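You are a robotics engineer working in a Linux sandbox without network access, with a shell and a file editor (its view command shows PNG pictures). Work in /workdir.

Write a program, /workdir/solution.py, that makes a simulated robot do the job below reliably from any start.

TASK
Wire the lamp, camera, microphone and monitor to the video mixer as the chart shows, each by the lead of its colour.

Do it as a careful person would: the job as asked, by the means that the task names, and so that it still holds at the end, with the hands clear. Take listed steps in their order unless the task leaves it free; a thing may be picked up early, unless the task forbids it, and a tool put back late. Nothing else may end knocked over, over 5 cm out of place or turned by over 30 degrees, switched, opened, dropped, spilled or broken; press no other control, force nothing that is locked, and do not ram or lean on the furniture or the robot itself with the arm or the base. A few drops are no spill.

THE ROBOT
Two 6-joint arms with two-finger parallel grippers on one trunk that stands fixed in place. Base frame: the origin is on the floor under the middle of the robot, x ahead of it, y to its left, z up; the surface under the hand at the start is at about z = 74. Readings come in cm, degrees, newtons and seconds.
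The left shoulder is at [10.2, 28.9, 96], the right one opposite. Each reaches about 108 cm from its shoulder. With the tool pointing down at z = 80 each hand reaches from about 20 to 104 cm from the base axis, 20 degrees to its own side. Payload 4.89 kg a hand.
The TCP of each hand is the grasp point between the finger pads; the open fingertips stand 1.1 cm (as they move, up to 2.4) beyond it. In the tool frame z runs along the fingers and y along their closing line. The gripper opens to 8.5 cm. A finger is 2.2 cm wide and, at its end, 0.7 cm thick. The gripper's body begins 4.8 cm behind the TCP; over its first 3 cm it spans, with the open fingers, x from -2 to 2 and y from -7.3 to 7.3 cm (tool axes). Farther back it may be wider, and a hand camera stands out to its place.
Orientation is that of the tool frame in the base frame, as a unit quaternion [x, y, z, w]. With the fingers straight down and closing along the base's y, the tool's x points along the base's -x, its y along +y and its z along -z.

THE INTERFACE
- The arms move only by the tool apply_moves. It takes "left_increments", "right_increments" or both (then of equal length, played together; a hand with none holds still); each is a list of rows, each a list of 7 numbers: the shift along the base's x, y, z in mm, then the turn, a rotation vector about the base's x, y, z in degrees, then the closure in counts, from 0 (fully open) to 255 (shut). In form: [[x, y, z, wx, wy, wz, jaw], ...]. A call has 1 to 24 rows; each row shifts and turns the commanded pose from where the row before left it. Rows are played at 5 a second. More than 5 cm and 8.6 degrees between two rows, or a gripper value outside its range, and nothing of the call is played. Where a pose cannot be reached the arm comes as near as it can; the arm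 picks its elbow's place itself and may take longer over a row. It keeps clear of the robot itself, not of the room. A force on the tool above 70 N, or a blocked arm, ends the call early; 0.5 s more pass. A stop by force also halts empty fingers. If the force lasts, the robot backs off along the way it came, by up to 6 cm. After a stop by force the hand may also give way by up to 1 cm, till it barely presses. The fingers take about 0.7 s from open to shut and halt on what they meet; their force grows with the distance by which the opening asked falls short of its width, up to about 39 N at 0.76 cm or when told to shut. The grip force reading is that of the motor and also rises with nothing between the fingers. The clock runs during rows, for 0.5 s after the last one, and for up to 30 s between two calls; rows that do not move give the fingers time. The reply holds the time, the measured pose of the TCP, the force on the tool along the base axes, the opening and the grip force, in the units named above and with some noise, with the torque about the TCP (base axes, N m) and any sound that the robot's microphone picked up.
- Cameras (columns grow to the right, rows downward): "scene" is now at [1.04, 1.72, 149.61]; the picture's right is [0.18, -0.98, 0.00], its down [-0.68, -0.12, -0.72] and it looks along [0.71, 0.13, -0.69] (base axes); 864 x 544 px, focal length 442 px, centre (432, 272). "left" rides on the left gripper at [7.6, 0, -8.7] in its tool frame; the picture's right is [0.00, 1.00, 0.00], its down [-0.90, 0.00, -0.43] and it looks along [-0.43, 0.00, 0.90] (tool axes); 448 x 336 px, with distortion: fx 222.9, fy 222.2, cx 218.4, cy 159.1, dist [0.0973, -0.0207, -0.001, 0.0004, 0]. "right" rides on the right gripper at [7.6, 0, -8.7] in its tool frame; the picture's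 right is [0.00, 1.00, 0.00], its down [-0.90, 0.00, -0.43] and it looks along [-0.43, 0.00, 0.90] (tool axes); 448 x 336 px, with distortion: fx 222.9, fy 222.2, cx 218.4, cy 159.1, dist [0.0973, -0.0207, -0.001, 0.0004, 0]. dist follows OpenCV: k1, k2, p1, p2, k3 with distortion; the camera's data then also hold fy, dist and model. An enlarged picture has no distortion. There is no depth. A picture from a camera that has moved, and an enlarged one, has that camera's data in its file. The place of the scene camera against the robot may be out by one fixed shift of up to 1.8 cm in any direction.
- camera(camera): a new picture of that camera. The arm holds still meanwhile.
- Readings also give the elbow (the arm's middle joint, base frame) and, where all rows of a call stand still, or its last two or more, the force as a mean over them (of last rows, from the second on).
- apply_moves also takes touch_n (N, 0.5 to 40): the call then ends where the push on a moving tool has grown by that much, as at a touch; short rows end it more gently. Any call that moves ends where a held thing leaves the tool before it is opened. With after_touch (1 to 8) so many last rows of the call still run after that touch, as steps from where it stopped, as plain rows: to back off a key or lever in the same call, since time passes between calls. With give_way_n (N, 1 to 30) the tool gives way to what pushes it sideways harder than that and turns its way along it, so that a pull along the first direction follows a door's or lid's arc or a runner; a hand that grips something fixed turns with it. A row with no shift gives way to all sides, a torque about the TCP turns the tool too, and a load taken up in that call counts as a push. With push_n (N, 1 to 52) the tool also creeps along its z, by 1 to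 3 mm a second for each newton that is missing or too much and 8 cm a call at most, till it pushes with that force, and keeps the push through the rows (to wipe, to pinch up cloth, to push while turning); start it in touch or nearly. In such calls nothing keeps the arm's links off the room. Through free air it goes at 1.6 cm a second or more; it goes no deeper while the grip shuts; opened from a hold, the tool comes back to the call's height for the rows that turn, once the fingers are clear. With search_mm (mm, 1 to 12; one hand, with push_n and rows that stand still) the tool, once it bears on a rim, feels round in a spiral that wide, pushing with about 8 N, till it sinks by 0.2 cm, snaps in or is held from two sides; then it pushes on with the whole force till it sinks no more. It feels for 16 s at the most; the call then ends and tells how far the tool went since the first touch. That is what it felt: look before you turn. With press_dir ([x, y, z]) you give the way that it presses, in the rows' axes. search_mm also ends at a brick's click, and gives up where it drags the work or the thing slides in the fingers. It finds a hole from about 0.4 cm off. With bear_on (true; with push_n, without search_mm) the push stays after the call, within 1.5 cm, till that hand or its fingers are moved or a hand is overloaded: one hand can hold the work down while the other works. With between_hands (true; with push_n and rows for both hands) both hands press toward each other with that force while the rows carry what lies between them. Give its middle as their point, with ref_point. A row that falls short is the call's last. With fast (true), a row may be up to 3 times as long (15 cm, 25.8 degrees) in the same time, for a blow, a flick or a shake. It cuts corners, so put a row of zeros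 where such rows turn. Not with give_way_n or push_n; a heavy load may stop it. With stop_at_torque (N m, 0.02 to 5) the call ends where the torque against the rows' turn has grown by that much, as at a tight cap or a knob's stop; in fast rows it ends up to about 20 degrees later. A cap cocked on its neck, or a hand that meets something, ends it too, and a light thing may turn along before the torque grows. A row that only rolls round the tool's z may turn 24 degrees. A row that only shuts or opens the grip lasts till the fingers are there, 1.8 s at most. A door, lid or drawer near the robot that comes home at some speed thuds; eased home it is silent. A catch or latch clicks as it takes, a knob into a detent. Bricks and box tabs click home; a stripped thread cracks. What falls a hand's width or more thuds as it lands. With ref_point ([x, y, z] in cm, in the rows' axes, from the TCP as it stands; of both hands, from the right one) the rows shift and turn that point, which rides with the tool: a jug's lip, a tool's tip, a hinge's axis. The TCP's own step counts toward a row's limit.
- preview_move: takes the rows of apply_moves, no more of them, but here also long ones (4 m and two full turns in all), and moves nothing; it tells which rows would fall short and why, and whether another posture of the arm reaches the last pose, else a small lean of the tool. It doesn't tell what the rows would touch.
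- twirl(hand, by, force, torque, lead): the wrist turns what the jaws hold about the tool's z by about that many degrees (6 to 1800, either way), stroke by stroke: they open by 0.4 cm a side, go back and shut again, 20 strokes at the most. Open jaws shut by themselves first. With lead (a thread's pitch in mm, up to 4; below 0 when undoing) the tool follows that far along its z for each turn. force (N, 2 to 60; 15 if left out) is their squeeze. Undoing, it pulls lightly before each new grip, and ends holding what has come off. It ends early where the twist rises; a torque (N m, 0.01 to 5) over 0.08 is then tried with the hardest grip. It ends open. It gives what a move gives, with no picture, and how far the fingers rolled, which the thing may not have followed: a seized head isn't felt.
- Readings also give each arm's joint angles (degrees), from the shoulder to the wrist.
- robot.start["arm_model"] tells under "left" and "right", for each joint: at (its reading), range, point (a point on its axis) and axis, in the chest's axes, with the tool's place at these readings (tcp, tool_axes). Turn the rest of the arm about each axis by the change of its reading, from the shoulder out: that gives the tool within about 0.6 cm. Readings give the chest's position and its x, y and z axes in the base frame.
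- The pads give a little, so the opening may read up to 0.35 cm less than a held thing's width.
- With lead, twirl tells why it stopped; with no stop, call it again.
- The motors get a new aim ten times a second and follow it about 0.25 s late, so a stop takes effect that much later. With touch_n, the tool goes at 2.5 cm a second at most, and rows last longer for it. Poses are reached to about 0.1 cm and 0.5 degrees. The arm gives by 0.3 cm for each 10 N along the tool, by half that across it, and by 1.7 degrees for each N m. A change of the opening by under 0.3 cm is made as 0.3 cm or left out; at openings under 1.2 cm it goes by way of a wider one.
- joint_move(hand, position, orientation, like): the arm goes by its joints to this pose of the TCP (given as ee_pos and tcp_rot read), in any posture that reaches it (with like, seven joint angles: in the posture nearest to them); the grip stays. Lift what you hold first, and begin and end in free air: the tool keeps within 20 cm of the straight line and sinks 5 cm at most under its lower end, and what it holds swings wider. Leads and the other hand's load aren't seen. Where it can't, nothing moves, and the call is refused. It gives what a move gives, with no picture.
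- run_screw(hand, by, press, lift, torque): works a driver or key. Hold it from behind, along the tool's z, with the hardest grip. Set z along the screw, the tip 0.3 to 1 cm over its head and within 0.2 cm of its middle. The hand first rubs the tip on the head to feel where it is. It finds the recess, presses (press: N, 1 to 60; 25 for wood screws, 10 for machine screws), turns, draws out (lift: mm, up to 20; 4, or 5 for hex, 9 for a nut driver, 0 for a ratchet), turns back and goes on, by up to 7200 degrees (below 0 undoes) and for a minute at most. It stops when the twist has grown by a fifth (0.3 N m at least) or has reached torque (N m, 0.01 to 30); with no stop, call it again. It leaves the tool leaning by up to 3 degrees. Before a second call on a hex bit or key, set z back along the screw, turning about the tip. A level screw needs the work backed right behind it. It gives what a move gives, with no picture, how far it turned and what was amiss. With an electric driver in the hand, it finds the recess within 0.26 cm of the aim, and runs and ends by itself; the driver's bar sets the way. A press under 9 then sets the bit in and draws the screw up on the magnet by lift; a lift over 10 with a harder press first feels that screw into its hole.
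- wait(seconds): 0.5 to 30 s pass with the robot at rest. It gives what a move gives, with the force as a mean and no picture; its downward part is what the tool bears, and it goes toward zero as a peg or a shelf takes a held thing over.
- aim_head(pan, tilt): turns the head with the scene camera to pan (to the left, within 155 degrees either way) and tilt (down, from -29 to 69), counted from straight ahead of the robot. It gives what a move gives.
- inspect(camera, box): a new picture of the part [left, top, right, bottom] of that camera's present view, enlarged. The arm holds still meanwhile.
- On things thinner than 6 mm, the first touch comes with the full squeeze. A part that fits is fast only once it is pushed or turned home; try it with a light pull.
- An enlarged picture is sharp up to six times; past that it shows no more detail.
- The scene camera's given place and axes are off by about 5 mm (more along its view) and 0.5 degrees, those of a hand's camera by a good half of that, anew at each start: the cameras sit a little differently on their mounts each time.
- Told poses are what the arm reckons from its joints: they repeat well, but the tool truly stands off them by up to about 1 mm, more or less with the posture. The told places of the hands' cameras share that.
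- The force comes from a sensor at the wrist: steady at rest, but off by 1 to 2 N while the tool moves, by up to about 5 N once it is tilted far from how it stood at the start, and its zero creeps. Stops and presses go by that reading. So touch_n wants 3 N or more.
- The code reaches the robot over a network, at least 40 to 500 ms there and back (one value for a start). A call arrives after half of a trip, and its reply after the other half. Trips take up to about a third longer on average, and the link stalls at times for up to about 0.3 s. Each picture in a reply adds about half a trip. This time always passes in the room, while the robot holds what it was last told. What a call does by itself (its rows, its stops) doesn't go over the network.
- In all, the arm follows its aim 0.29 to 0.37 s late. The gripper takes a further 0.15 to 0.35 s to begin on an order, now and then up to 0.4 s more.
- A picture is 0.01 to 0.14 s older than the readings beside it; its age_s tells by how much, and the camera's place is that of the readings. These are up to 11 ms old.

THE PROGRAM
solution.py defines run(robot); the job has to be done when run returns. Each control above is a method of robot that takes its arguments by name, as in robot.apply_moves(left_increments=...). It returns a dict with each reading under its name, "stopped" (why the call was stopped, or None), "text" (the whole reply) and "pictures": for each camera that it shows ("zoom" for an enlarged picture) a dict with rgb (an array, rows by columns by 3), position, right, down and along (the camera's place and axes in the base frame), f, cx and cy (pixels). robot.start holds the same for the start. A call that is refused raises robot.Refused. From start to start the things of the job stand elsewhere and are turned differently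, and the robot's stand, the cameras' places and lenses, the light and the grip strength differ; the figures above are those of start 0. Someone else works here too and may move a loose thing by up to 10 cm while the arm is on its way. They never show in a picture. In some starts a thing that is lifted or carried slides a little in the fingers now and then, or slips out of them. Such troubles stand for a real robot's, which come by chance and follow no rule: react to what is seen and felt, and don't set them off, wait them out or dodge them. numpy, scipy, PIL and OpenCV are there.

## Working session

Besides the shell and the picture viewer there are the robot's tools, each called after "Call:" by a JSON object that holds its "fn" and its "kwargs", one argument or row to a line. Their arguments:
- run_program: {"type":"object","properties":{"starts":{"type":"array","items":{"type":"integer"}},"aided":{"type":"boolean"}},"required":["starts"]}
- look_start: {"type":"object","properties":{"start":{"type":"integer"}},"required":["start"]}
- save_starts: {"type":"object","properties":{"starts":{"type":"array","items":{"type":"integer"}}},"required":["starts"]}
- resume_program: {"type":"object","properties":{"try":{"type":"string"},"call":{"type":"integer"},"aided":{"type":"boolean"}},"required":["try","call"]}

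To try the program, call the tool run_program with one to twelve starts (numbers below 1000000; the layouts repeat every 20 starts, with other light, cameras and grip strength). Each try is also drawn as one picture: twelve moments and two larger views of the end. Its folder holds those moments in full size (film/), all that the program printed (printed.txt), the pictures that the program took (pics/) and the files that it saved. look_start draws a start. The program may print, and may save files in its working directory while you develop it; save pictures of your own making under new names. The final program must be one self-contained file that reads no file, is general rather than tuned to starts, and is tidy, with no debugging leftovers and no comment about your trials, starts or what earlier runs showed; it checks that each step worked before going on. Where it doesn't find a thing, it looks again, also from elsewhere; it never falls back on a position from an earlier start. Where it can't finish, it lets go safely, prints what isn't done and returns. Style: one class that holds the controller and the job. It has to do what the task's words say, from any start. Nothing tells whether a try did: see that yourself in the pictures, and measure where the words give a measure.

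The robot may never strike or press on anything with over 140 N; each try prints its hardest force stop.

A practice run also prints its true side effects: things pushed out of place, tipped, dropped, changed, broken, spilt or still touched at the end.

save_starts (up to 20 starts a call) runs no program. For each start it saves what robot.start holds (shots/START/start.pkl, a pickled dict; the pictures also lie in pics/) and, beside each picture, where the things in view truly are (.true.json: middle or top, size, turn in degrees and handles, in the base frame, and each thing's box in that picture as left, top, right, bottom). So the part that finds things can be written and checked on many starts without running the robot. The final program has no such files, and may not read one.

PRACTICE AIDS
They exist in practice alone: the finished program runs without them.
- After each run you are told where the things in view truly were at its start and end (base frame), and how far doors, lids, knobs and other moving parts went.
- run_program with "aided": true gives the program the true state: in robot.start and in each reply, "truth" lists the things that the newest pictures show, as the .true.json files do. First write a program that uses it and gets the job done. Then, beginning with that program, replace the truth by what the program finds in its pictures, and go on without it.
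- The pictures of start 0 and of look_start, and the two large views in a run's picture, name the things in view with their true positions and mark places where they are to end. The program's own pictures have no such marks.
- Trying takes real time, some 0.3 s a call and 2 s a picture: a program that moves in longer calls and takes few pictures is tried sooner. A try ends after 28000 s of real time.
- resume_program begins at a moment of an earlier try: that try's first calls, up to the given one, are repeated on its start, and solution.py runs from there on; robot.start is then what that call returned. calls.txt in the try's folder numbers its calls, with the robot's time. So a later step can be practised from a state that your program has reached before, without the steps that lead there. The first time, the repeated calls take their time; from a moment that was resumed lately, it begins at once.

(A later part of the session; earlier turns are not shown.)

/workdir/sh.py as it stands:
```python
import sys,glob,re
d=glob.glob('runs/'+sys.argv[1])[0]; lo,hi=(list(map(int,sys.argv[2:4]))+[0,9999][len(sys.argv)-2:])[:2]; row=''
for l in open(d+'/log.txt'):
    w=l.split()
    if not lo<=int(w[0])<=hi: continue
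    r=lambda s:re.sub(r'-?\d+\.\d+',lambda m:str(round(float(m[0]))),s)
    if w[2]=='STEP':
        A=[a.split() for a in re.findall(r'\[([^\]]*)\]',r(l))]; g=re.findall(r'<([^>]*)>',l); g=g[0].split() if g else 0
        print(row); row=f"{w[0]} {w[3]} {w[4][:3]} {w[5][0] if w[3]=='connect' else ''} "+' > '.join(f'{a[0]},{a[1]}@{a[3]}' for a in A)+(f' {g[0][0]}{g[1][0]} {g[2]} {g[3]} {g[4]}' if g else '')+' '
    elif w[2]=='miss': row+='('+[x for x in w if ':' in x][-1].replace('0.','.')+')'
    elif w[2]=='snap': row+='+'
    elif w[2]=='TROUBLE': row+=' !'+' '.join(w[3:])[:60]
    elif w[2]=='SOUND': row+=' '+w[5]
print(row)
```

```bash
cd /workdir; for s in 500 506 513; do python sh.py 075_start$s; done; grep -E 'HELD BACK|SOUND' runs/075_*/log.txt | cut -c10-130; grep -c 'back out' runs/075_*/log.txt | cut -d: -f2 | tr '\n' ' '; grep -E 'seated\? LAMP' runs/075_start50[06]/log.txt | cut -c10-; grep -E 'sight MIC|track' runs/075_start513/log.txt
```

```text
35 free CAM  78,25@201 rT -48 0.20 0 
93 free LAM  79,47@159 lT -20 0.20 0 
154 connect LAM F 73,32@191 lF 12 0.15 0 +
184 connect MON F 68,-14@176 rF 20 0.15 0 +
214 press_home LAM   
229 connect MIC F 72,19@184 lF 20 0.15 0 +
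261 connect CAM F 71,41@161 lF 20 0.15 0 +
291 connect LAM T 66,47@250 lT 34 0.15 0 (.19:9)+
332 press_home LAM   
347 connect MON T 72,-8@491 rT 34 0.15 0 (.44:12)(.44:14)(.00:11)(-.01:8)(-.06:9)(-.02:8)(-.04:10)(-.04:8)(-.02:11) !the plug did not go in
416 shift MON  71,-8@177 > 66,-17@60 rT 0 0.55 0 
438 connect MON T 66,-17@236 lT 34 0.15 0 (.43:12)+
485 connect MIC T 73,5@185 lT 34 0.15 0 (-.00:8)+
526 tug LAM  84,35@-49 > 77,41@-49  !the fingers missed the red cable
539 connect CAM T 65,23@94 lT 34 0.15 0 (.03:11)+
578 tug LAM  84,38@61 > 71,26@61  pop
620 tug LAM  77,30@49 > 79,18@49 
654 tug LAM  78,18@40 > 80,9@40 
683 tug LAM  78,20@-19 > 80,11@-19 
712 shift LAM  84,13@330 > 73,33@120 lF 0 0.55 0 
734 connect LAM F 78,33@265 lF 20 0.15 0  !the red plug does not show clearly
744 shift LAM  76,28@252 > 71,28@0 lT 0 0.55 0 
766 connect LAM F 72,29@213 lF 20 0.15 0  !a cable lies against the red plug
777 shift LAM  78,33@224 > 70,30@20 lT 0 0.55 0  !the fingers missed the red plug
796 tug LAM  80,26@41 > 78,12@41 
834 tug LAM  84,16@50 > 76,3@50  !the fingers missed the red cable
847 connect LAM F 78,11@171 lF 12 0.15 0 +

35 free MIC  65,-2@177 rT -20 0.20 0 
93 connect MON F 63,-31@197 rF 20 0.15 0 +
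125 shift CAM  58,13@147 > 60,2@100 lT 0 0.20 0 
147 shift MIC  65,12@151 > 60,12@0 lT 0 0.20 0 
169 shift CAM  66,25@147 > 60,30@-40 lT 0 0.20 0 
191 connect CAM F 60,30@141 lF 20 0.15 0 +
221 shift LAM  67,16@178 > 55,36@-60 lT 0 0.20 0 
243 connect MIC F 56,-2@164 lF 20 0.15 0 +
277 shift MON  59,-18@217 > 56,-22@60 rT 0 0.20 0 
299 shift LAM  66,34@181 > 57,18@60 lT 0 0.55 0 
321 connect LAM F 52,34@42 lF 20 0.15 0 +
350 connect MON T 56,-22@233 rT 34 0.15 0 +
386 shift CAM  61,4@242 > 60,-4@80 lT 0 0.20 0 
408 connect LAM T 61,24@77 lT 34 0.15 0 +
445 tug LAM  69,35@58 > 66,26@58 
463 tug LAM  69,32@67 > 67,27@67 
481 shift CAM  66,4@250 > 55,0@20 lT 0 0.20 0 
503 shift CAM  60,5@209 > 56,-2@60 lT 0 0.55 0 
525 connect MIC T 60,13@167 lT 34 0.15 0 +
562 shift CAM  70,-1@230 > 56,-1@0 rT 0 0.55 0 
584 shift CAM  66,-1@234 > 58,-1@0 rT 0 0.55 0 
606 shift CAM  66,-1@233 > 58,-1@0 rT 0 0.55 0 
628 tug CAM  68,2@46 > 70,8@46 
649 shift CAM  66,1@228 > 56,5@-20 rT 0 0.55 0 
671 shift CAM  64,0@213 > 57,12@-60 rT 0 0.20 0 
693 shift CAM  62,6@181 > 56,15@-60 lT 0 0.55 0 
715 shift CAM  61,10@157 > 57,17@-60 lT 0 0.20 0 
737 shift CAM  62,13@497 > 56,22@-60 lT 0 0.20 0 
760 shift CAM  62,12@141 > 56,22@-60 lT 0 0.55 0 
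782 connect CAM T 61,14@133 lT 34 0.15 0 (.59:28) pop+

35 free MIC  68,-22@194 rT -35 0.20 0 
89 connect LAM F 65,32@178 lF 12 0.15 0 +
120 connect CAM F 64,14@218 lF 12 0.15 0 +
150 shift CAM  54,25@305 > 57,8@100 lT 0 0.20 0 
172 connect MON F 60,-28@198 rF 20 0.15 0 +
203 shift MIC  65,-7@204 > 61,-29@80 rT 0 0.55 0 
225 connect MIC F 64,-11@200 rF 20 0.15 0 (1.82:14) !the plug did not go in
267 shift MON  54,-14@243 > 53,-22@80 rT 0 0.20 0 
289 shift MON  53,-22@260 > 54,-32@100 rT 0 0.20 0 
311 connect MIC F 58,-21@201 rF 20 0.15 0 (2.00:13) !the plug did not go in
356 shift MIC  58,-21@230 > 62,2@-100 rT 0 0.55 0 
378 connect MIC F 62,2@101 rF 20 0.15 0 (2.56:3) !the plug did not go in
421 shift MIC  62,1@105 > 64,9@-100 rT 0 0.55 0 
443 connect MIC F 64,7@111 rF 20 0.15 0 (2.67:-0) !the plug did not go in
486 connect MIC F 77,-13@325 rF 20 0.15 0 +
517 connect MON T 54,-32@274 rT 34 0.15 0 + pop(.53:29)(.33:14)+
596 shift LAM  66,44@159 > 61,44@0 lT 0 0.20 0 
618 connect LAM T 61,44@182 lT 34 0.15 0 +
655 connect CAM T 57,8@296 lT 34 0.15 0 +
691 connect MIC T 65,4@110 lT 34 0.15 0 +
start500/log.txt:585 t988 SOUND left heard: pop [82.96 37.45 78.63 61.26 -20 0]
start506/log.txt:815 t1456 SOUND left heard: pop [76.6 9.23 82.68 1.06 61.35 0]
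start511/log.txt:665 t1184 SOUND left heard: pop [76.85 1.57 83.2 -0.42 60.83 0]
start511/log.txt:728 t1267 SOUND left heard: pop [77.35 1.69 82.82 -0.42 50.83 0]
start513/log.txt:551 t927 SOUND right heard: pop [76.38 -3.3 82.68 1.73 60.59 0]
start514/log.txt:401 t810 HELD BACK -0.00 [-1.8 -0.2 -2.5] [69.78 -2.6 86.82 0.25 56.16 0]
4 4 4 4 4 4 4 4 4 5 4 4 start500/log.txt:214 t367 seated? LAMP False (0.22, 0.22) 0.97 0.97
start500/log.txt:332 t572 seated? LAMP False (0.34, 0.34) 0.99 0.99
start500/log.txt:332 t572 seated? LAMP True (0.00, 18.67) 0.00 0.00
start500/log.txt:347 t599 seated? LAMP False (0.87, 0.87) 0.81 0.81
start500/log.txt:416 t700 seated? LAMP False (0.86, 0.86) 0.81 0.81
start500/log.txt:578 t973 seated? LAMP False (-1.55, -1.55) 0.67 0.67
start506/log.txt:445 t821 seated? LAMP True (0.00, 2.12) 0.00 0.00
start506/log.txt:463 t851 seated? LAMP False (0.17, 0.17) 0.91 0.91
29 t54 sight MIC [76.05 -11.97 77 1.55] [-0.1 -0.08 0 0.15] 0.84
37 t74 sight MIC [76.17 -11.95 77 1.42] [0.12 0.02 0 -0.13] 0.86
227 t406 sight MIC [75.91 -11.91 77 -0.85] [-0.26 0.04 0 -2.28] 0.83
267 t461 track MIC 0.29 [-6.11 -1.22 0 -13.66]
313 t545 sight MIC [69.78 -13.13 77 -16.07] [-0.02 0 0 -1.55] 0.78
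356 t607 track MIC 0.41 [3.97 -0.75 0 5.23]
380 t665 sight MIC [73.69 -13.88 77 -12.12] [-0.07 -0.01 0 -1.28] 0.79
421 t722 track MIC 0.41 [4.06 -0.72 0 5.78]
445 t772 sight MIC [77.7 -14.6 77 -7.63] [-0.06 0.01 0 -1.3] 0.78
486 t828 track MIC 0.27 [4.43 -0.71 0 2.55]
488 t836 sight MIC [82.07 -15.31 77 -5.78] [-0.06 -0 0 -0.7] 0.84
```

```bash
cd /workdir && ls && ls runs | tail -20 && wc -l src/*.py
```

```text
an.py
build.py
cache
cl.py
dev.py
e1.py
e2.py
e3.py
ed.py
ins.py
last.sh
lg.sh
lib.py
mktruth.py
mock.py
mont.py
my
pics
plan.py
pz.py
runs
sh.py
shots
solution.py
src
src_031
src_038
src_044
src_046
src_062
src_067
src_075
st.py
start0
t1.py
t10.py
t11.py
t12.py
t2.py
t20.py
t21.pkl
t21.py
t22.py
t23.py
t24.py
t3.py
t30.py
t31.py
t32.py
t33.py
t34.py
t35.py
t36.py
t37.py
t38.py
t39.py
t4.py
t40.py
t41.py
t42.py
t43.py
t44.py
t45.py
t46.py
t47.py
t48.py
t49.py
t5.py
t50.py
t51.py
t51.txt
t52.py
t53.py
t6.py
t7.py
t8.py
t9.py
truth.pkl
unused.py
x1.py
x2.py
x3.py
x_pull.py
x_push.py
x_tip.py
x_tug.py
xlib.py
067_start498
068_start486
069_start486
070_start486
071_start486
072_start492
073_start486
074_start486
075_start500
075_start502
075_start504
075_start505
075_start506
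075_start508
075_start511
075_start512
075_start513
075_start514
075_start515
075_start516
    67 src/a_geometry.py
   183 src/b_plates.py
   125 src/c_solids.py
    50 src/d_kit.py
   138 src/e_arm.py
    34 src/e_cable.py
   552 src/f_job.py
   743 src/g_act.py
  1892 total
```

```bash
cd /workdir && cat src/f_job.py
```

```text
# ---------------------------------------------------------------- the job

class Wiring:
    """Looks at the table, does the next thing that is needed, and looks again, till all is plugged in."""

    GRID_CORNER, GRID_CELL, GRID_SIZE = np.array([110.0, 75.0]), 0.125, (1120, 640)
    LEAD_SPAN, DRAG_LIFT, PATIENCE, MOST_STEPS = 31.0, 1.8, 11, 60

    def __init__(self, robot):
        self.robot = robot
        self.reading = robot.start
        self.table = 74.0
        self.aim, self.commanded, self.opening, self.cameras, self.mounts = {}, {}, {}, {}, {}
        for hand in SIDES:
            position, axes = self.commanded[hand] = self.measured(hand)
            picture = robot.start["pictures"][hand]
            self.cameras[hand] = make_view(picture, (picture["position"] - position) @ axes, told_axes(picture) @ axes)
            self.aim[hand] = np.array([*position, 0, 0, 0])
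            self.opening[hand] = FULL_OPENING
        self.oriented, self.scene_error, self.glare = False, np.zeros(6), Counter()
        self.things = {thing.word: thing for thing in (CHART, MIXER, *DEVICES)}
        self.marks = {word: thing.marks for word, thing in self.things.items()}
        self.poses, self.colours, self.ports = {}, {}, {}
        self.leads, self.room = {}, None
        self.held = dict.fromkeys(SIDES)
        self.home, self.unpinned, self.attempts = {}, set(), []
        self.setbacks, self.shifts, self.tugs, self.freeings = Counter(), Counter(), Counter(), Counter()
        self.sounds = []
        self.dice = np.random.default_rng(0)

    # ------------------------------------------------------------ moving

    def measured(self, hand):
        return (np.array(self.reading[hand + "_ee_pos"], float),
                Rotation.from_quat(self.reading[hand + "_tcp_rot"]).as_matrix())

    def force(self, hand):
        return np.array(self.reading[hand + "_force"], float)

    def move(self, hand, *poses, pace=4.0, rest=0, pressing=False, **options):
        """Takes the hand through the poses; False if a touch ended the move. A pressing hand may fall short."""
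        path = list(stepped([self.aim[hand], *poses], pace, 7.5))
        path += [path[-1] if path else self.aim[hand]] * rest
        for first in range(0, len(path), 24):
            part, rows = [self.aim[hand], *path[first:first + 24]], []
            position, axes = self.commanded[hand]
            for pose in part[1:]:
                turn = Rotation.from_matrix(tool_axes(pose) @ axes.T).as_rotvec(degrees=True)
                turn *= min(1, 8.5 / (length(turn) + 1e-9))
                shift = (pose[:3] - position) * min(1, max(4.9, pace) / (length(pose[:3] - position) + 1e-9))
                rows.append([*(shift * 10).tolist(), *turn.tolist(), jaw_counts(self.opening[hand])])
                position, axes = position + shift, Rotation.from_rotvec(turn, degrees=True).as_matrix() @ axes
            self.reading = self.robot.apply_moves(**{hand + "_increments": rows}, **options)
            self.sounds += [line for line in self.reading["text"].splitlines() if line.startswith("heard")]
            stopped = self.reading["stopped"]
            reached, reached_axes = self.commanded[hand] = self.measured(hand)
            if stopped:
                self.commanded[OTHER[hand]] = self.measured(OTHER[hand])
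                self.aim[OTHER[hand]] = np.append(self.measured(OTHER[hand])[0], self.aim[OTHER[hand]][3:])
            if stopped or (length(reached - position) > 1.5 and not pressing):
                self.aim[hand] = min(stepped(part, 0.05, 0.5), key=lambda p: length(p[:3] - reached)
                                     + 5 * np.linalg.norm(tool_axes(p) - reached_axes))
                if stopped and "as was asked" in stopped:
                    return False
                raise RuntimeError(stopped or f"the {hand} hand fell short")
            self.aim[hand] = part[-1]
            if pressing:
                self.commanded[hand] = position, axes
        return True

    def set_jaw(self, hand, opening):
        """Moves only the fingers: making up for a hand that rests on something would press it on ever harder."""
        self.opening[hand], self.commanded[hand] = opening, (self.aim[hand][:3], tool_axes(self.aim[hand]))
        self.move(hand, rest=2)
        return self.reading[hand + "_grip_width"]

    def obstacles(self):
        """The poses and boxes of the things and of the plugs that stand in them."""
        boxes = {word: list(self.things[word].boxes) for word in self.poses}
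        for word, in_mixer in self.home:
            half, out, port = self.things[word].plug.width / 2, BODY_LENGTH + SLEEVE_LENGTH, self.ports[word]
            if in_mixer:
                boxes["MIXER"].append(((-0.6, -port - half, 0), (0.6, -port + half, out)))
            else:
                boxes[word].append(((-out, -half, -0.6), (0, half, 0.6)))
        return [(self.poses[word], np.array(boxes[word])) for word in boxes]

    def clearance(self, hand, poses, opening, enough=-np.inf):
        """The least gap between the arm, with what it holds, and anything else on the way through the poses."""
        least, last_roll, obstacles = np.inf, None, self.obstacles()
        other = arm_balls(OTHER[hand], self.aim[OTHER[hand]], round(self.opening[OTHER[hand]]))
        for pose in (poses[0], *stepped(poses, 2.0, 12)):
            arm = arm_balls(hand, pose, round(opening))
            if arm is None or abs(arm[1]) > 173 or (last_roll is not None and abs(arm[1] - last_roll) > 90):
                return -np.inf
            balls, last_roll = arm
            over_table = np.min(balls[4:, 2] - balls[4:, 3]) - self.table
            if hold := self.held[hand]:
                load = pose[:3] + (hold.place + np.outer((0, 2), hold.axes[:, 0])) @ tool_axes(pose).T
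                balls = np.vstack([balls, np.column_stack([load, (1.2, 0.9)])])
            least = min(least, over_table, *(box_gap(balls, *obstacle) for obstacle in obstacles),
                        ball_gap(balls, other[0]) - 2 if other else np.inf)
            if least < enough:
                break
        return least

    def route(self, hand, start, goal, opening, heights):
        """Poses that lead clear of everything from start to goal, or None."""
        need = min(2.0, *(self.clearance(hand, [pose], opening) - 0.15 for pose in (start, goal)))
        if need == -np.inf:
            return None
        ways = []
        for height, first, second in product(heights, (0, 5, 11), (0, 5, 11)):
            a, b = (shifted(pose, (-back, 0, max(0, self.table + height - pose[2])))
                    for pose, back in ((start, first), (goal, second)))
            top, halfway = max(a[2], b[2]), (a[3:] + b[3:]) / 2
            for detour, corner in enumerate((a, [*a[:3], *b[3:]], [*b[:3], *a[3:]],
                                             [a[0], b[1], top, *halfway], [b[0], a[1], top, *halfway])):
                way = np.array([start, a, corner, b, goal])
                way = way[np.append(True, length(np.diff(way, axis=0)) > 1e-6)]
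                ways.append((length(np.diff(way[:, :3], axis=0)).sum() + detour, len(ways), list(way)))
        for need, (_, _, way) in product(sorted({need, min(need, 0.4)}, reverse=True), sorted(ways)):
            if self.clearance(hand, way, opening, need) >= need:
                return way[1:]
        return None

    def travel(self, hand, goal, opening=None, heights=(14, 20, 26)):
        """Takes an empty hand to goal, over the leads and around the things."""
        opening = self.opening[hand] if opening is None else opening
        way = self.route(hand, self.aim[hand], goal, max(opening, self.opening[hand]), heights)
        if way is None:
            raise RuntimeError(f"no clear way for the {hand} hand")
        self.opening[hand] = opening
        self.move(hand, *way, rest=1)

    def park(self, *hands):
        """Takes hands out of the scene camera's view; one that is hemmed in goes after the other."""
        hands = hands or sorted(SIDES, key=lambda hand: self.aim[hand][0])
        for attempt, hand in product(range(4), hands):
            if length(self.aim[hand] - PARKED[hand]) > 0.1:
                with suppress(RuntimeError if attempt < 3 else ()):
                    if attempt > 1:
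                        self.move(hand, shifted(self.aim[hand], (-2, 0, 3)), pace=1.0, touch_n=8)
                    self.travel(hand, PARKED[hand], heights=(20, 26, 34))

    # ------------------------------------------------------------ looking

    def look(self, camera, points, span=0):
        """An enlarged view of a point or several, at least span across; a hand's view also holds the tool's frame."""
        lens, points = self.cameras[camera], np.atleast_2d(points)
        if camera in SIDES:
            points = (points - self.aim[camera][:3]) @ tool_axes(self.aim[camera])
        size, pixels = np.array(lens.white.shape[::-1]), project(lens, points)
        share = span * lens.f / ((points[0] - lens.position) @ lens.axes[2]) / size[0]
        half = size / 2 * np.clip(max(share, *np.ptp(pixels, axis=0) / size), 1 / 6, 0.95)
        middle = np.clip((pixels.min(axis=0) + pixels.max(axis=0)) / 2, half, size - half)
        box = [int(round(v)) for v in (*(middle - half), *(middle + half))]
        picture = self.robot.inspect(camera=camera, box=box)["pictures"]["zoom"]
        if camera == "scene":
            turn = Rotation.from_rotvec(self.scene_error[3:], degrees=True).as_matrix()
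            return make_view(picture, picture["position"] + self.scene_error[:3], told_axes(picture) @ turn)
        turn, shift = self.mounts[camera]
        axes = told_axes(picture).T @ lens.axes
        place = (lens.position - shift) @ turn
        view = make_view(picture, picture["position"] + axes @ (place - lens.position), lens.axes @ turn @ axes.T)
        view.tool = picture["position"] - axes @ lens.position, axes
        return view

    def search(self, word, views, xs, ys):
        """Looks for a thing around the given places in scene views."""
        thing = self.things[word]
        guesses = lattice(xs, ys, [self.table + thing.height], range(-35, 36, 5))

        def before_chart(place):
            chart = self.poses["CHART"]
            ahead, aside, _ = (place - chart[:3]) @ about_z(chart[3])
            return ahead < -10 or abs(aside) > 24

        pose, likeness = find_face(views, thing, thing.marks, guesses, thing.cell, 9,
                                   lambda place: thing is CHART or before_chart(place))
        self.note('search', word, pose, likeness)  #DEV
        if likeness > (0.8 if thing is MIXER else 0.64):
            self.poses[word] = pose
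            return True
        return False

    def turn_head(self, pan):
        """Aims the scene camera, and tells how bright the table before the robot then shows."""
        self.robot.aim_head(pan=pan, tilt=47)
        picture = self.robot.camera(camera="scene")["pictures"]["scene"]
        view = self.cameras["scene"] = make_view(picture, picture["position"], told_axes(picture))
        patch = lattice(range(54, 62), range(-10, 20), [self.table])
        return np.median(sample(view.rgb[..., 1], project(view, patch)))

    def find_things(self):
        """Finds the chart, the mixer and the devices. More of the bright arm in its view dims the scene camera."""
        for aside in (0, 12, -12):
            for pan in (10, 17, 24):
                if self.turn_head(pan + aside / 2) < 195:
                    break
            if not self.colours:
                view = self.look("scene", np.array([100, 3 + aside, self.table + 18]), 75)
                if self.search("CHART", [view], range(88, 121, 8), range(aside - 21, aside + 28, 16)):
                    self.read_chart(view)
            if self.colours:
                views = [self.look("scene", np.array([80, y + aside, self.table + 4]), 58) for y in (35, 6, -22)]
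                for word in self.things.keys() - self.poses.keys():
                    self.search(word, views, range(66, 99, 4), range(aside - 34, aside + 48, 16))
                if len(self.poses) == len(self.things):
                    return
        raise RuntimeError("not found: " + ", ".join(sorted(self.things.keys() - self.poses.keys()) or ["CHART"]))

    def read_words(self, view, word, mark, words, places, cell):
        """Which of the places on a face bears each word, or None if one is illegible."""
        face = Record(slope=self.things[word].slope, ink=1)
        likeness = np.array([[match_marks(view, face, (mark(w, place),), self.poses[word], cell, 4 * cell)[0]
                              for place in places] for w in words])
        rows, columns = linear_sum_assignment(-likeness)
        self.note('words', word, columns, likeness[rows, columns])  #DEV
        return [places[k] for k in columns] if likeness[rows, columns].min() > 0.5 else None

    def read_chart(self, view):
        """Takes each device's colour from the line that leaves its box on the chart."""
        pose = self.poses["CHART"]
        places = self.read_words(view, "CHART", lambda word, place: label(word, place, 0.0, 2.3, 7.3),
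                                 [device.title for device in DEVICES], CHART_PLACES, 0.13)
        right, up = face_axes(CHART, pose)
        colours = []
        for place in places or ():
            patch = rectify(view, view.rgb, pose[:3] + right * (place - 1) - up * 2.8, right, -up, (20, 15), 0.1)
            colours.append(max(COLOURS, key=lambda colour: colour_map(patch, colour).sum()))
        if len(set(colours)) == len(DEVICES):
            self.colours = {device.word: colour for device, colour in zip(DEVICES, colours)}

    def hands_for(self, place):
        return sorted(SIDES, key=lambda hand: -SIDES[hand] * (place[1] - 2))

    def calibrate_hand(self, hand):
        """Learns how a hand's camera sits on its mount from the open pads, seen against the table."""
        views, self.mounts[hand] = [], (np.eye(3), np.zeros(3))
        for back, aside in ((22, 16), (20, 11), (24, 6), (22, 1), (26, 13)):
            place = self.poses["MIXER"][:3] + (-back, SIDES[hand] * aside, 10)
            self.travel(hand, np.array([*place, 0, -12, 0]), FULL_OPENING)
            view = self.look(hand, place, 14)
            views.append(reframed(view, *view.tool))
            if len(views) < 3:
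                continue
            turn, shift, score = fit_mount(views, self.reading[hand + "_grip_width"])
            self.note('mount', hand, shift, score, Rotation.from_matrix(turn).magnitude() * 57.3)  #DEV
            if score > 0.27 and length(shift) < 2:
                self.mounts[hand] = turn, shift
                self.glare[hand] = ramp(np.percentile(view.rgb[..., 2], 70), 180, 240)
                self.note('glare', hand, self.glare[hand], np.percentile(view.rgb, 70, axis=(0, 1)))  #DEV
                return
        raise RuntimeError(f"the {hand} camera does not show the fingers clearly")
< truncated lines 256-316 >
...ne camera in line with them."""
        self.park()
        self.poses, self.colours, self.ports = {}, {}, {}
        self.find_things()
        eye = self.cameras["scene"].position
        rays = {word: unit(pose[:3] - eye) for word, pose in self.poses.items() if word != "CHART"}
        for hand in SIDES:
            self.calibrate_hand(hand)
            if not self.ports:
                from_afar = self.poses["MIXER"]
                self.read_mixer(hand)
                for word in self.poses.keys() - {"MIXER"}:
                    self.poses[word] = shifted(self.poses[word], (self.poses["MIXER"] - from_afar)[:3])
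            for device in sorted(DEVICES, key=lambda d: abs(self.poses[d.word][1])):
                if self.hands_for(self.poses[device.word])[0] == hand:
                    self.sight(hand, device.word)
            self.park(hand)

        def misfit(error):
            turn = Rotation.from_rotvec(error[3:], degrees=True).as_matrix()
            misses = [unit(self.poses[word][:3] - eye - error[:3]) - ray @ turn for word, ray in rays.items()]
            return np.concatenate([np.ravel(misses) / 0.001, error[:3] / 1.2, error[3:] / 0.5])

        self.oriented, self.scene_error = True, least_squares(misfit, np.zeros(6)).x
        self.note('scene', self.scene_error, misfit(self.scene_error))  #DEV

    # ------------------------------------------------------------ surveying the leads

    def cells(self, points):
        return (self.GRID_CORNER - np.asarray(points)[..., :2])[..., ::-1] / self.GRID_CELL

    def cell_value(self, grid, place):
        return ndimage.map_coordinates(grid, self.cells(place).T[::-1, None], order=0)[0]

    def places(self, rows, columns):
        return self.GRID_CORNER - np.stack([rows, columns], axis=-1) * self.GRID_CELL

    def from_above(self, view, image):
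        corner = np.append(self.GRID_CORNER, self.table + 0.3)
        return rectify(view, image, corner, -heading(90), -heading(0), self.GRID_SIZE, self.GRID_CELL,
                       cv2.BORDER_CONSTANT)

    def socket(self, word, in_mixer):
        """The place of a lead's socket, and the direction into it."""
        pose = self.poses["MIXER" if in_mixer else word]
        if in_mixer:
            return pose[:3] - heading(pose[3] + 90) * self.ports[word], -UP
        return pose[:3].copy(), heading(pose[3])

    def filled_sockets(self, word):
        return [self.socket(word, in_mixer)[0] for in_mixer in (False, True) if (word, in_mixer) in self.home]

    def survey(self):
        """Updates where the things, the loose plugs and the cables are, and which plugs are still in."""
        self.park()
        row = np.array([self.poses[device.word] for device in DEVICES])
        xs, ys = row[:, 0].mean() + np.array([-31, 9]), np.linspace(row[:, 1].max() + 20, row[:, 1].min() - 17, 4)
        views = [self.look("scene", lattice(xs, (left + 2, right - 2), [self.table]))
                 for left, right in zip(ys, ys[1:])]
        for thing in (MIXER, *DEVICES):
            self.track(thing, views)
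        wood = np.max([self.from_above(view, wood_map(view.rgb)) for view in views], axis=0)
        self.leads = {word: Record(map=self.lead_map(views, colour)) for word, colour in self.colours.items()}
        cables = np.max([lead.map for lead in self.leads.values()], axis=0)
        wood = cv2.morphologyEx(np.uint8(np.maximum(wood, cables) > 0.5), cv2.MORPH_CLOSE, np.ones((15, 15)))
        parts, _ = ndimage.label(cv2.morphologyEx(wood, cv2.MORPH_OPEN, np.ones((15, 15))))
        self.room = ndimage.distance_transform_edt(parts == 1 + np.argmax(np.bincount(parts.ravel(), minlength=2)[1:]))
        self.room *= self.GRID_CELL
        for word, lead in self.leads.items():
            lead.others = np.max([other.map for other in self.leads.values() if other is not lead], axis=0)
            lead.clear = ndimage.distance_transform_edt(lead.others < 0.4) * self.GRID_CELL
            seated = self.seated_plugs(word, views)
            lead.plugs = self.loose_plugs(word, views, seated)
            lead.ends = list(self.loose_ends(word))
            lead.pinned_by = [] if word in self.unpinned or len(seated) == 2 else self.pinning_things(word, seated)
            self.note('lead', word, lead.plugs, [(e.covered, e.crowded) for e in lead.ends], lead.pinned_by)  #DEV
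        self.dump(views)  #DEV

    def track(self, thing, views):
        """Follows a thing that has been pushed or moved."""
        pose, marks = self.poses[thing.word], self.marks[thing.word]
        likeness, place, view = max(((*match_marks(v, thing, marks, pose, 0.13, 1.0), v) for v in views),
                                    key=lambda found: found[0])
        if likeness < 0.55:
            self.search(thing.word, views, pose[0] + np.arange(-8, 9, 4), pose[1] + np.array([-7, 7]))
        elif length(place - pose[:3]) > 0.3:
            self.poses[thing.word] = np.append(slide_to_height(view, place, pose[2]), pose[3])
        if likeness < 0.6 or length(place - pose[:3]) > 0.3: self.note('track', thing.word, likeness, self.poses[thing.word] - pose)  #DEV

    def lead_map(self, views, colour):
        """A colour as seen from above, without what is too thin or too broad to be a lead."""
        seen = np.max([self.from_above(view, cv2.morphologyEx(colour_map(view.rgb, colour), cv2.MORPH_OPEN, disc(3)))
                       for view in views], axis=0)
        broad = cv2.erode(np.uint8(cv2.blur(seen, (5, 5)) > 0.25), disc(31))
        return seen * (cv2.dilate(broad, np.ones((43, 43))) == 0)

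    def seated_plugs(self, word, views):
        """Checks that a lead's plugs still stand in their sockets; where those show in the view from above."""
        seated = []
        for in_mixer in (False, True):
            if seat := self.home.get((word, in_mixer)):
                place, inward = self.socket(word, in_mixer)
                seat.gap = self.seated_gap(word, in_mixer, most_central(views, place))
                if seat.gap is None:
                    del self.home[word, in_mixer]
                else:
                    seated.append(slide_to_height(views[0], place - inward * BODY_LENGTH / 2, self.table + 0.3))
        return seated

    def seated_gap(self, word, in_mixer, view):
        """By how much a plug stands proud of its socket, or None if it is gone. Other cables may hide its edges."""
        name, kind, colour = "MIXER" if in_mixer else word, self.things[word].plug, self.colours[word]
        face, _ = fit_face([view], self.things[name], self.marks[name][::2], self.poses[name], 0.1, (1, 1, 0, 0))
        place, inward = self.socket(word, in_mixer)
        place += np.clip((face - self.poses[name])[:3], -0.4, 0.4)
        home = np.array([*(place - inward * BODY_LENGTH / 2), face[3], 90 * in_mixer])
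        view = cropped(view, home[:3], 70)
        gaps = []
        for colours in ((colour,), COLOURS):
            fits = [fit_plug([view], colours, kind, shifted(home, -gap * inward), [[*0.2 * inward, 0, 0]], (3, 1.5))
                    for gap in (0, 0.6)]
            gaps.append((home - max(fits, key=lambda fit: fit[1])[0])[:3] @ inward)
        gap = np.clip(min(gaps), 0, kind.tip)
        inside = lattice(np.linspace(-1.3, 1.3, 7), np.linspace(-0.42, 0.42, 5) * kind.width, (-0.45, 0.45))
        pixels = project(view, home[:3] - gap * inward + inside @ plug_axes(home).T)
        own, covered = (np.mean(sample(colour_map(view.rgb, *colours), pixels) > 0.3)
                        for colours in ((colour,), COLOURS))
        if gap > 0.15 or own < 0.7: self.note('seated?', word, in_mixer, gaps, own, covered)  #DEV
        return gap if own > 0.35 and covered > 0.68 else None

    def loose_plugs(self, word, views, seated):
        """The poses of a lead's plugs that lie on the table; a flat one on its edge looks like a round one."""
        lead, kind, colour, found = self.leads[word], self.things[word].plug, self.colours[word], []
        bulk = cv2.GaussianBlur(lead.map, (0, 0), 0.6 / self.GRID_CELL)
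        rows, columns = np.nonzero((bulk > 0.42) & (bulk == cv2.dilate(bulk, np.ones((21, 21)))))
        for k in np.argsort(-bulk[rows, columns])[:6 * (len(seated) < 2)]:
            place = np.append(self.places(rows[k], columns[k]), self.table + 0.3)
            if any(length(place - spot) < 2.5 for spot in seated) or self.depth_behind_fronts(place) > 6:
                continue
            view = most_central(views, place)
            place = slide_to_height(view, place, self.table + BODY_THICKNESS / 2)
            view = cropped(view, place, 70)
            star = [place + np.outer((1.2, 1.6, 2.0, -1.2, -1.6, -2.0), heading(a)) for a in range(0, 180, 10)]
            axis = 10 * np.argmax(sample(colour_map(view.rgb, colour), project(view, star)).sum(axis=1))
            shapes = [(kind, turn) for turn in range(0, 360, 45 if kind is FLAT else 180)]
            shapes += [(BARREL, turn) for turn in (0, 180) if kind is FLAT]
            fits = [fit_plug([view], [colour], shape, [*place, axis + turn, 0], (0.2, 0.2, 0, 10, 0), (3, 1.5))
                    for shape, turn in shapes]
            pose, score = max(fits, key=lambda fit: fit[1] + 0.15 * self.tail_evidence(view, word, fit[0]))
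            if score < 0.42: self.note('weak plug', word, pose, score)  #DEV
            if score > 0.27 and all(length(pose[:3] - other[:3]) > 1.1 for _, other in found):
                found.append((score, pose))
        return [pose for _, pose in sorted(found, key=lambda f: -f[0])[:2 - len(seated)]]

    def tail_evidence(self, view, word, plug):
        """How much more of the lead's colour there is at the cable's end of a plug than at its tip."""
        ends = plug[:3] + np.outer((-2.2, -2.6, -3.0, 2.2, 2.6, 3.0), heading(plug[3]))
        tint = sample(colour_map(view.rgb, self.colours[word]), project(view, ends))
        return tint[:3].mean() - tint[3:].mean()

    def depth_behind_fronts(self, place):
        """How far a place lies behind the front of the thing that is nearest to it sideways."""
        thing = min((MIXER, *DEVICES), key=lambda t: abs(self.poses[t.word][1] - place[1]) - t.boxes[0, 1, 1])
        return place[0] - self.poses[thing.word][0] - thing.boxes[0, 0, 0]

    def traced(self, lead, plug):
        """Points 1 cm apart from a loose plug's middle along its cable, as far as that can be followed."""
        support = cv2.GaussianBlur(np.maximum(lead.map, 0.4 * lead.others), (0, 0), 1.2)
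        turns = np.radians(range(-70, 71, 10))
        paths = np.array([[plug[:2] - back * heading(plug[3])[:2] for back in range(3)]])
        scores, best = np.zeros(1), (0, paths[0])
        while scores[0] > best[0] - 2 and paths.shape[1] <= LEAD_LENGTH:
            angles = np.radians(bearing((paths[:, -1] - paths[:, -2]).T))[:, None] + turns
            steps = np.stack([np.cos(angles), np.sin(angles)], axis=-1).reshape(-1, 1, 2)
            scores = np.ravel(scores[:, None] - 0.35 - 0.3 * turns ** 2)
            paths = np.repeat(paths, len(turns), axis=0)
            fresh = length(paths - paths[:, -1:] - steps).min(axis=1) > 0.65
            scores += fresh * sample(support, self.cells(paths[:, -1:] + steps * [[0.5], [1]])).mean(axis=1)
            kept = np.argsort(-scores)[:150]
            paths, scores = np.hstack([paths, paths[:, -1:] + steps])[kept], scores[kept]
            best = max(best, (scores[0], paths[0]), key=lambda found: found[0])
        return best[1]

    def loose_ends(self, word):
        """For each loose plug: its cable, how far along that another lead first lies on it, and if it is crowded."""
        lead = self.leads[word]
        for plug in lead.plugs:
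            trace = self.traced(lead, plug)
            cells = self.cells(np.linspace(trace[:-1], trace[1:], 8, endpoint=False, axis=1))
            covered = np.any((sample(lead.map, cells) < 0.25) & (sample(lead.others, cells) > 0.5), axis=1)
            far_end = [other for other in (*lead.plugs, *self.filled_sockets(word), trace[-1]) if other is not plug][0]
            yield Record(plug=plug, cable=completed(trace, far_end), crowded=self.crowded(word, plug),
                         attempts=self.attempts_at(word, plug),
                         covered=np.argmax(covered) if covered.any() else None)

    def attempts_at(self, word, place):
        """How often the fingers have gone for a lead at this place already."""
        return sum(other == word and length(spot - place[:2]) < 2 for other, spot in self.attempts)

    def crowded(self, word, plug):
        """Whether a cable lies on a plug or where the fingers would come down."""
        lead, kind = self.leads[word], self.things[word].plug
        patch = lattice(np.arange(-1.2, 1.5, 0.2), np.linspace(-1, 1, 21) * (kind.width / 2 + 1.1), [0])
        cells = self.cells(plug[:3] + patch @ plug_axes(plug).T)
        body = [slide_to_height(self.cameras["scene"], corner, self.table + 0.3)
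                for corner in np.vstack(kind.solids[:2]) @ plug_axes(plug).T + plug[:3]]
        hull = cv2.convexHull(np.float32(self.cells(body)))
        beside = np.array([cv2.pointPolygonTest(hull, tuple(cell), True) * self.GRID_CELL < -0.25 for cell in cells])
        return np.sum((sample(lead.others, cells) > 0.4) | (beside & (sample(lead.map, cells) > 0.4))) > 5

    def piece_at(self, parts, place):
        """The number of the labelled piece that fills most of a place's surroundings, or 0."""
        column, row = self.cells(place).astype(int)
        near = parts[max(0, row - 8):row + 9, max(0, column - 8):column + 9]
        return np.argmax(np.bincount(near[near > 0], minlength=1))

    def pinning_things(self, word, seated):
        """The things that stand on a lead: they lie between where its cable vanishes and where it returns."""
        lead = self.leads[word]
        own = np.uint8(lead.map > 0.35)
        crossings = cv2.dilate(own, disc(29)) & cv2.dilate(np.uint8(lead.others > 0.35), disc(7))
        parts, _ = ndimage.label(cv2.dilate(own, disc(5)) | crossings)
        ends = [self.piece_at(parts, end) for end in (*lead.plugs, *seated)]
        pieces = set(ends) - {0}
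        if len(pieces) < 2:
            if np.count_nonzero(ends) == 2:
                self.unpinned.add(word)
            return []
        cables = [self.places(*np.nonzero(own & (parts == piece))) for piece in pieces]
        lead.vanishing = np.array([cable[np.argmax(cable[:, 0])] for cable in cables])
        pinning = []
        for thing in (MIXER, *DEVICES):
            pose, (low, high) = self.poses[thing.word], thing.boxes[0]
            depth, aside = ((lead.vanishing - pose[:2]) @ about_z(pose[3])[:2, :2] - (low[0], 0)).T
            if depth.max() > -0.8 and aside.min() < high[1] - 1.2 and aside.max() > low[1] + 1.2:
                pinning.append(thing.word)
        return pinning if min(map(self.depth_behind_fronts, lead.vanishing)) > -3 else []
```

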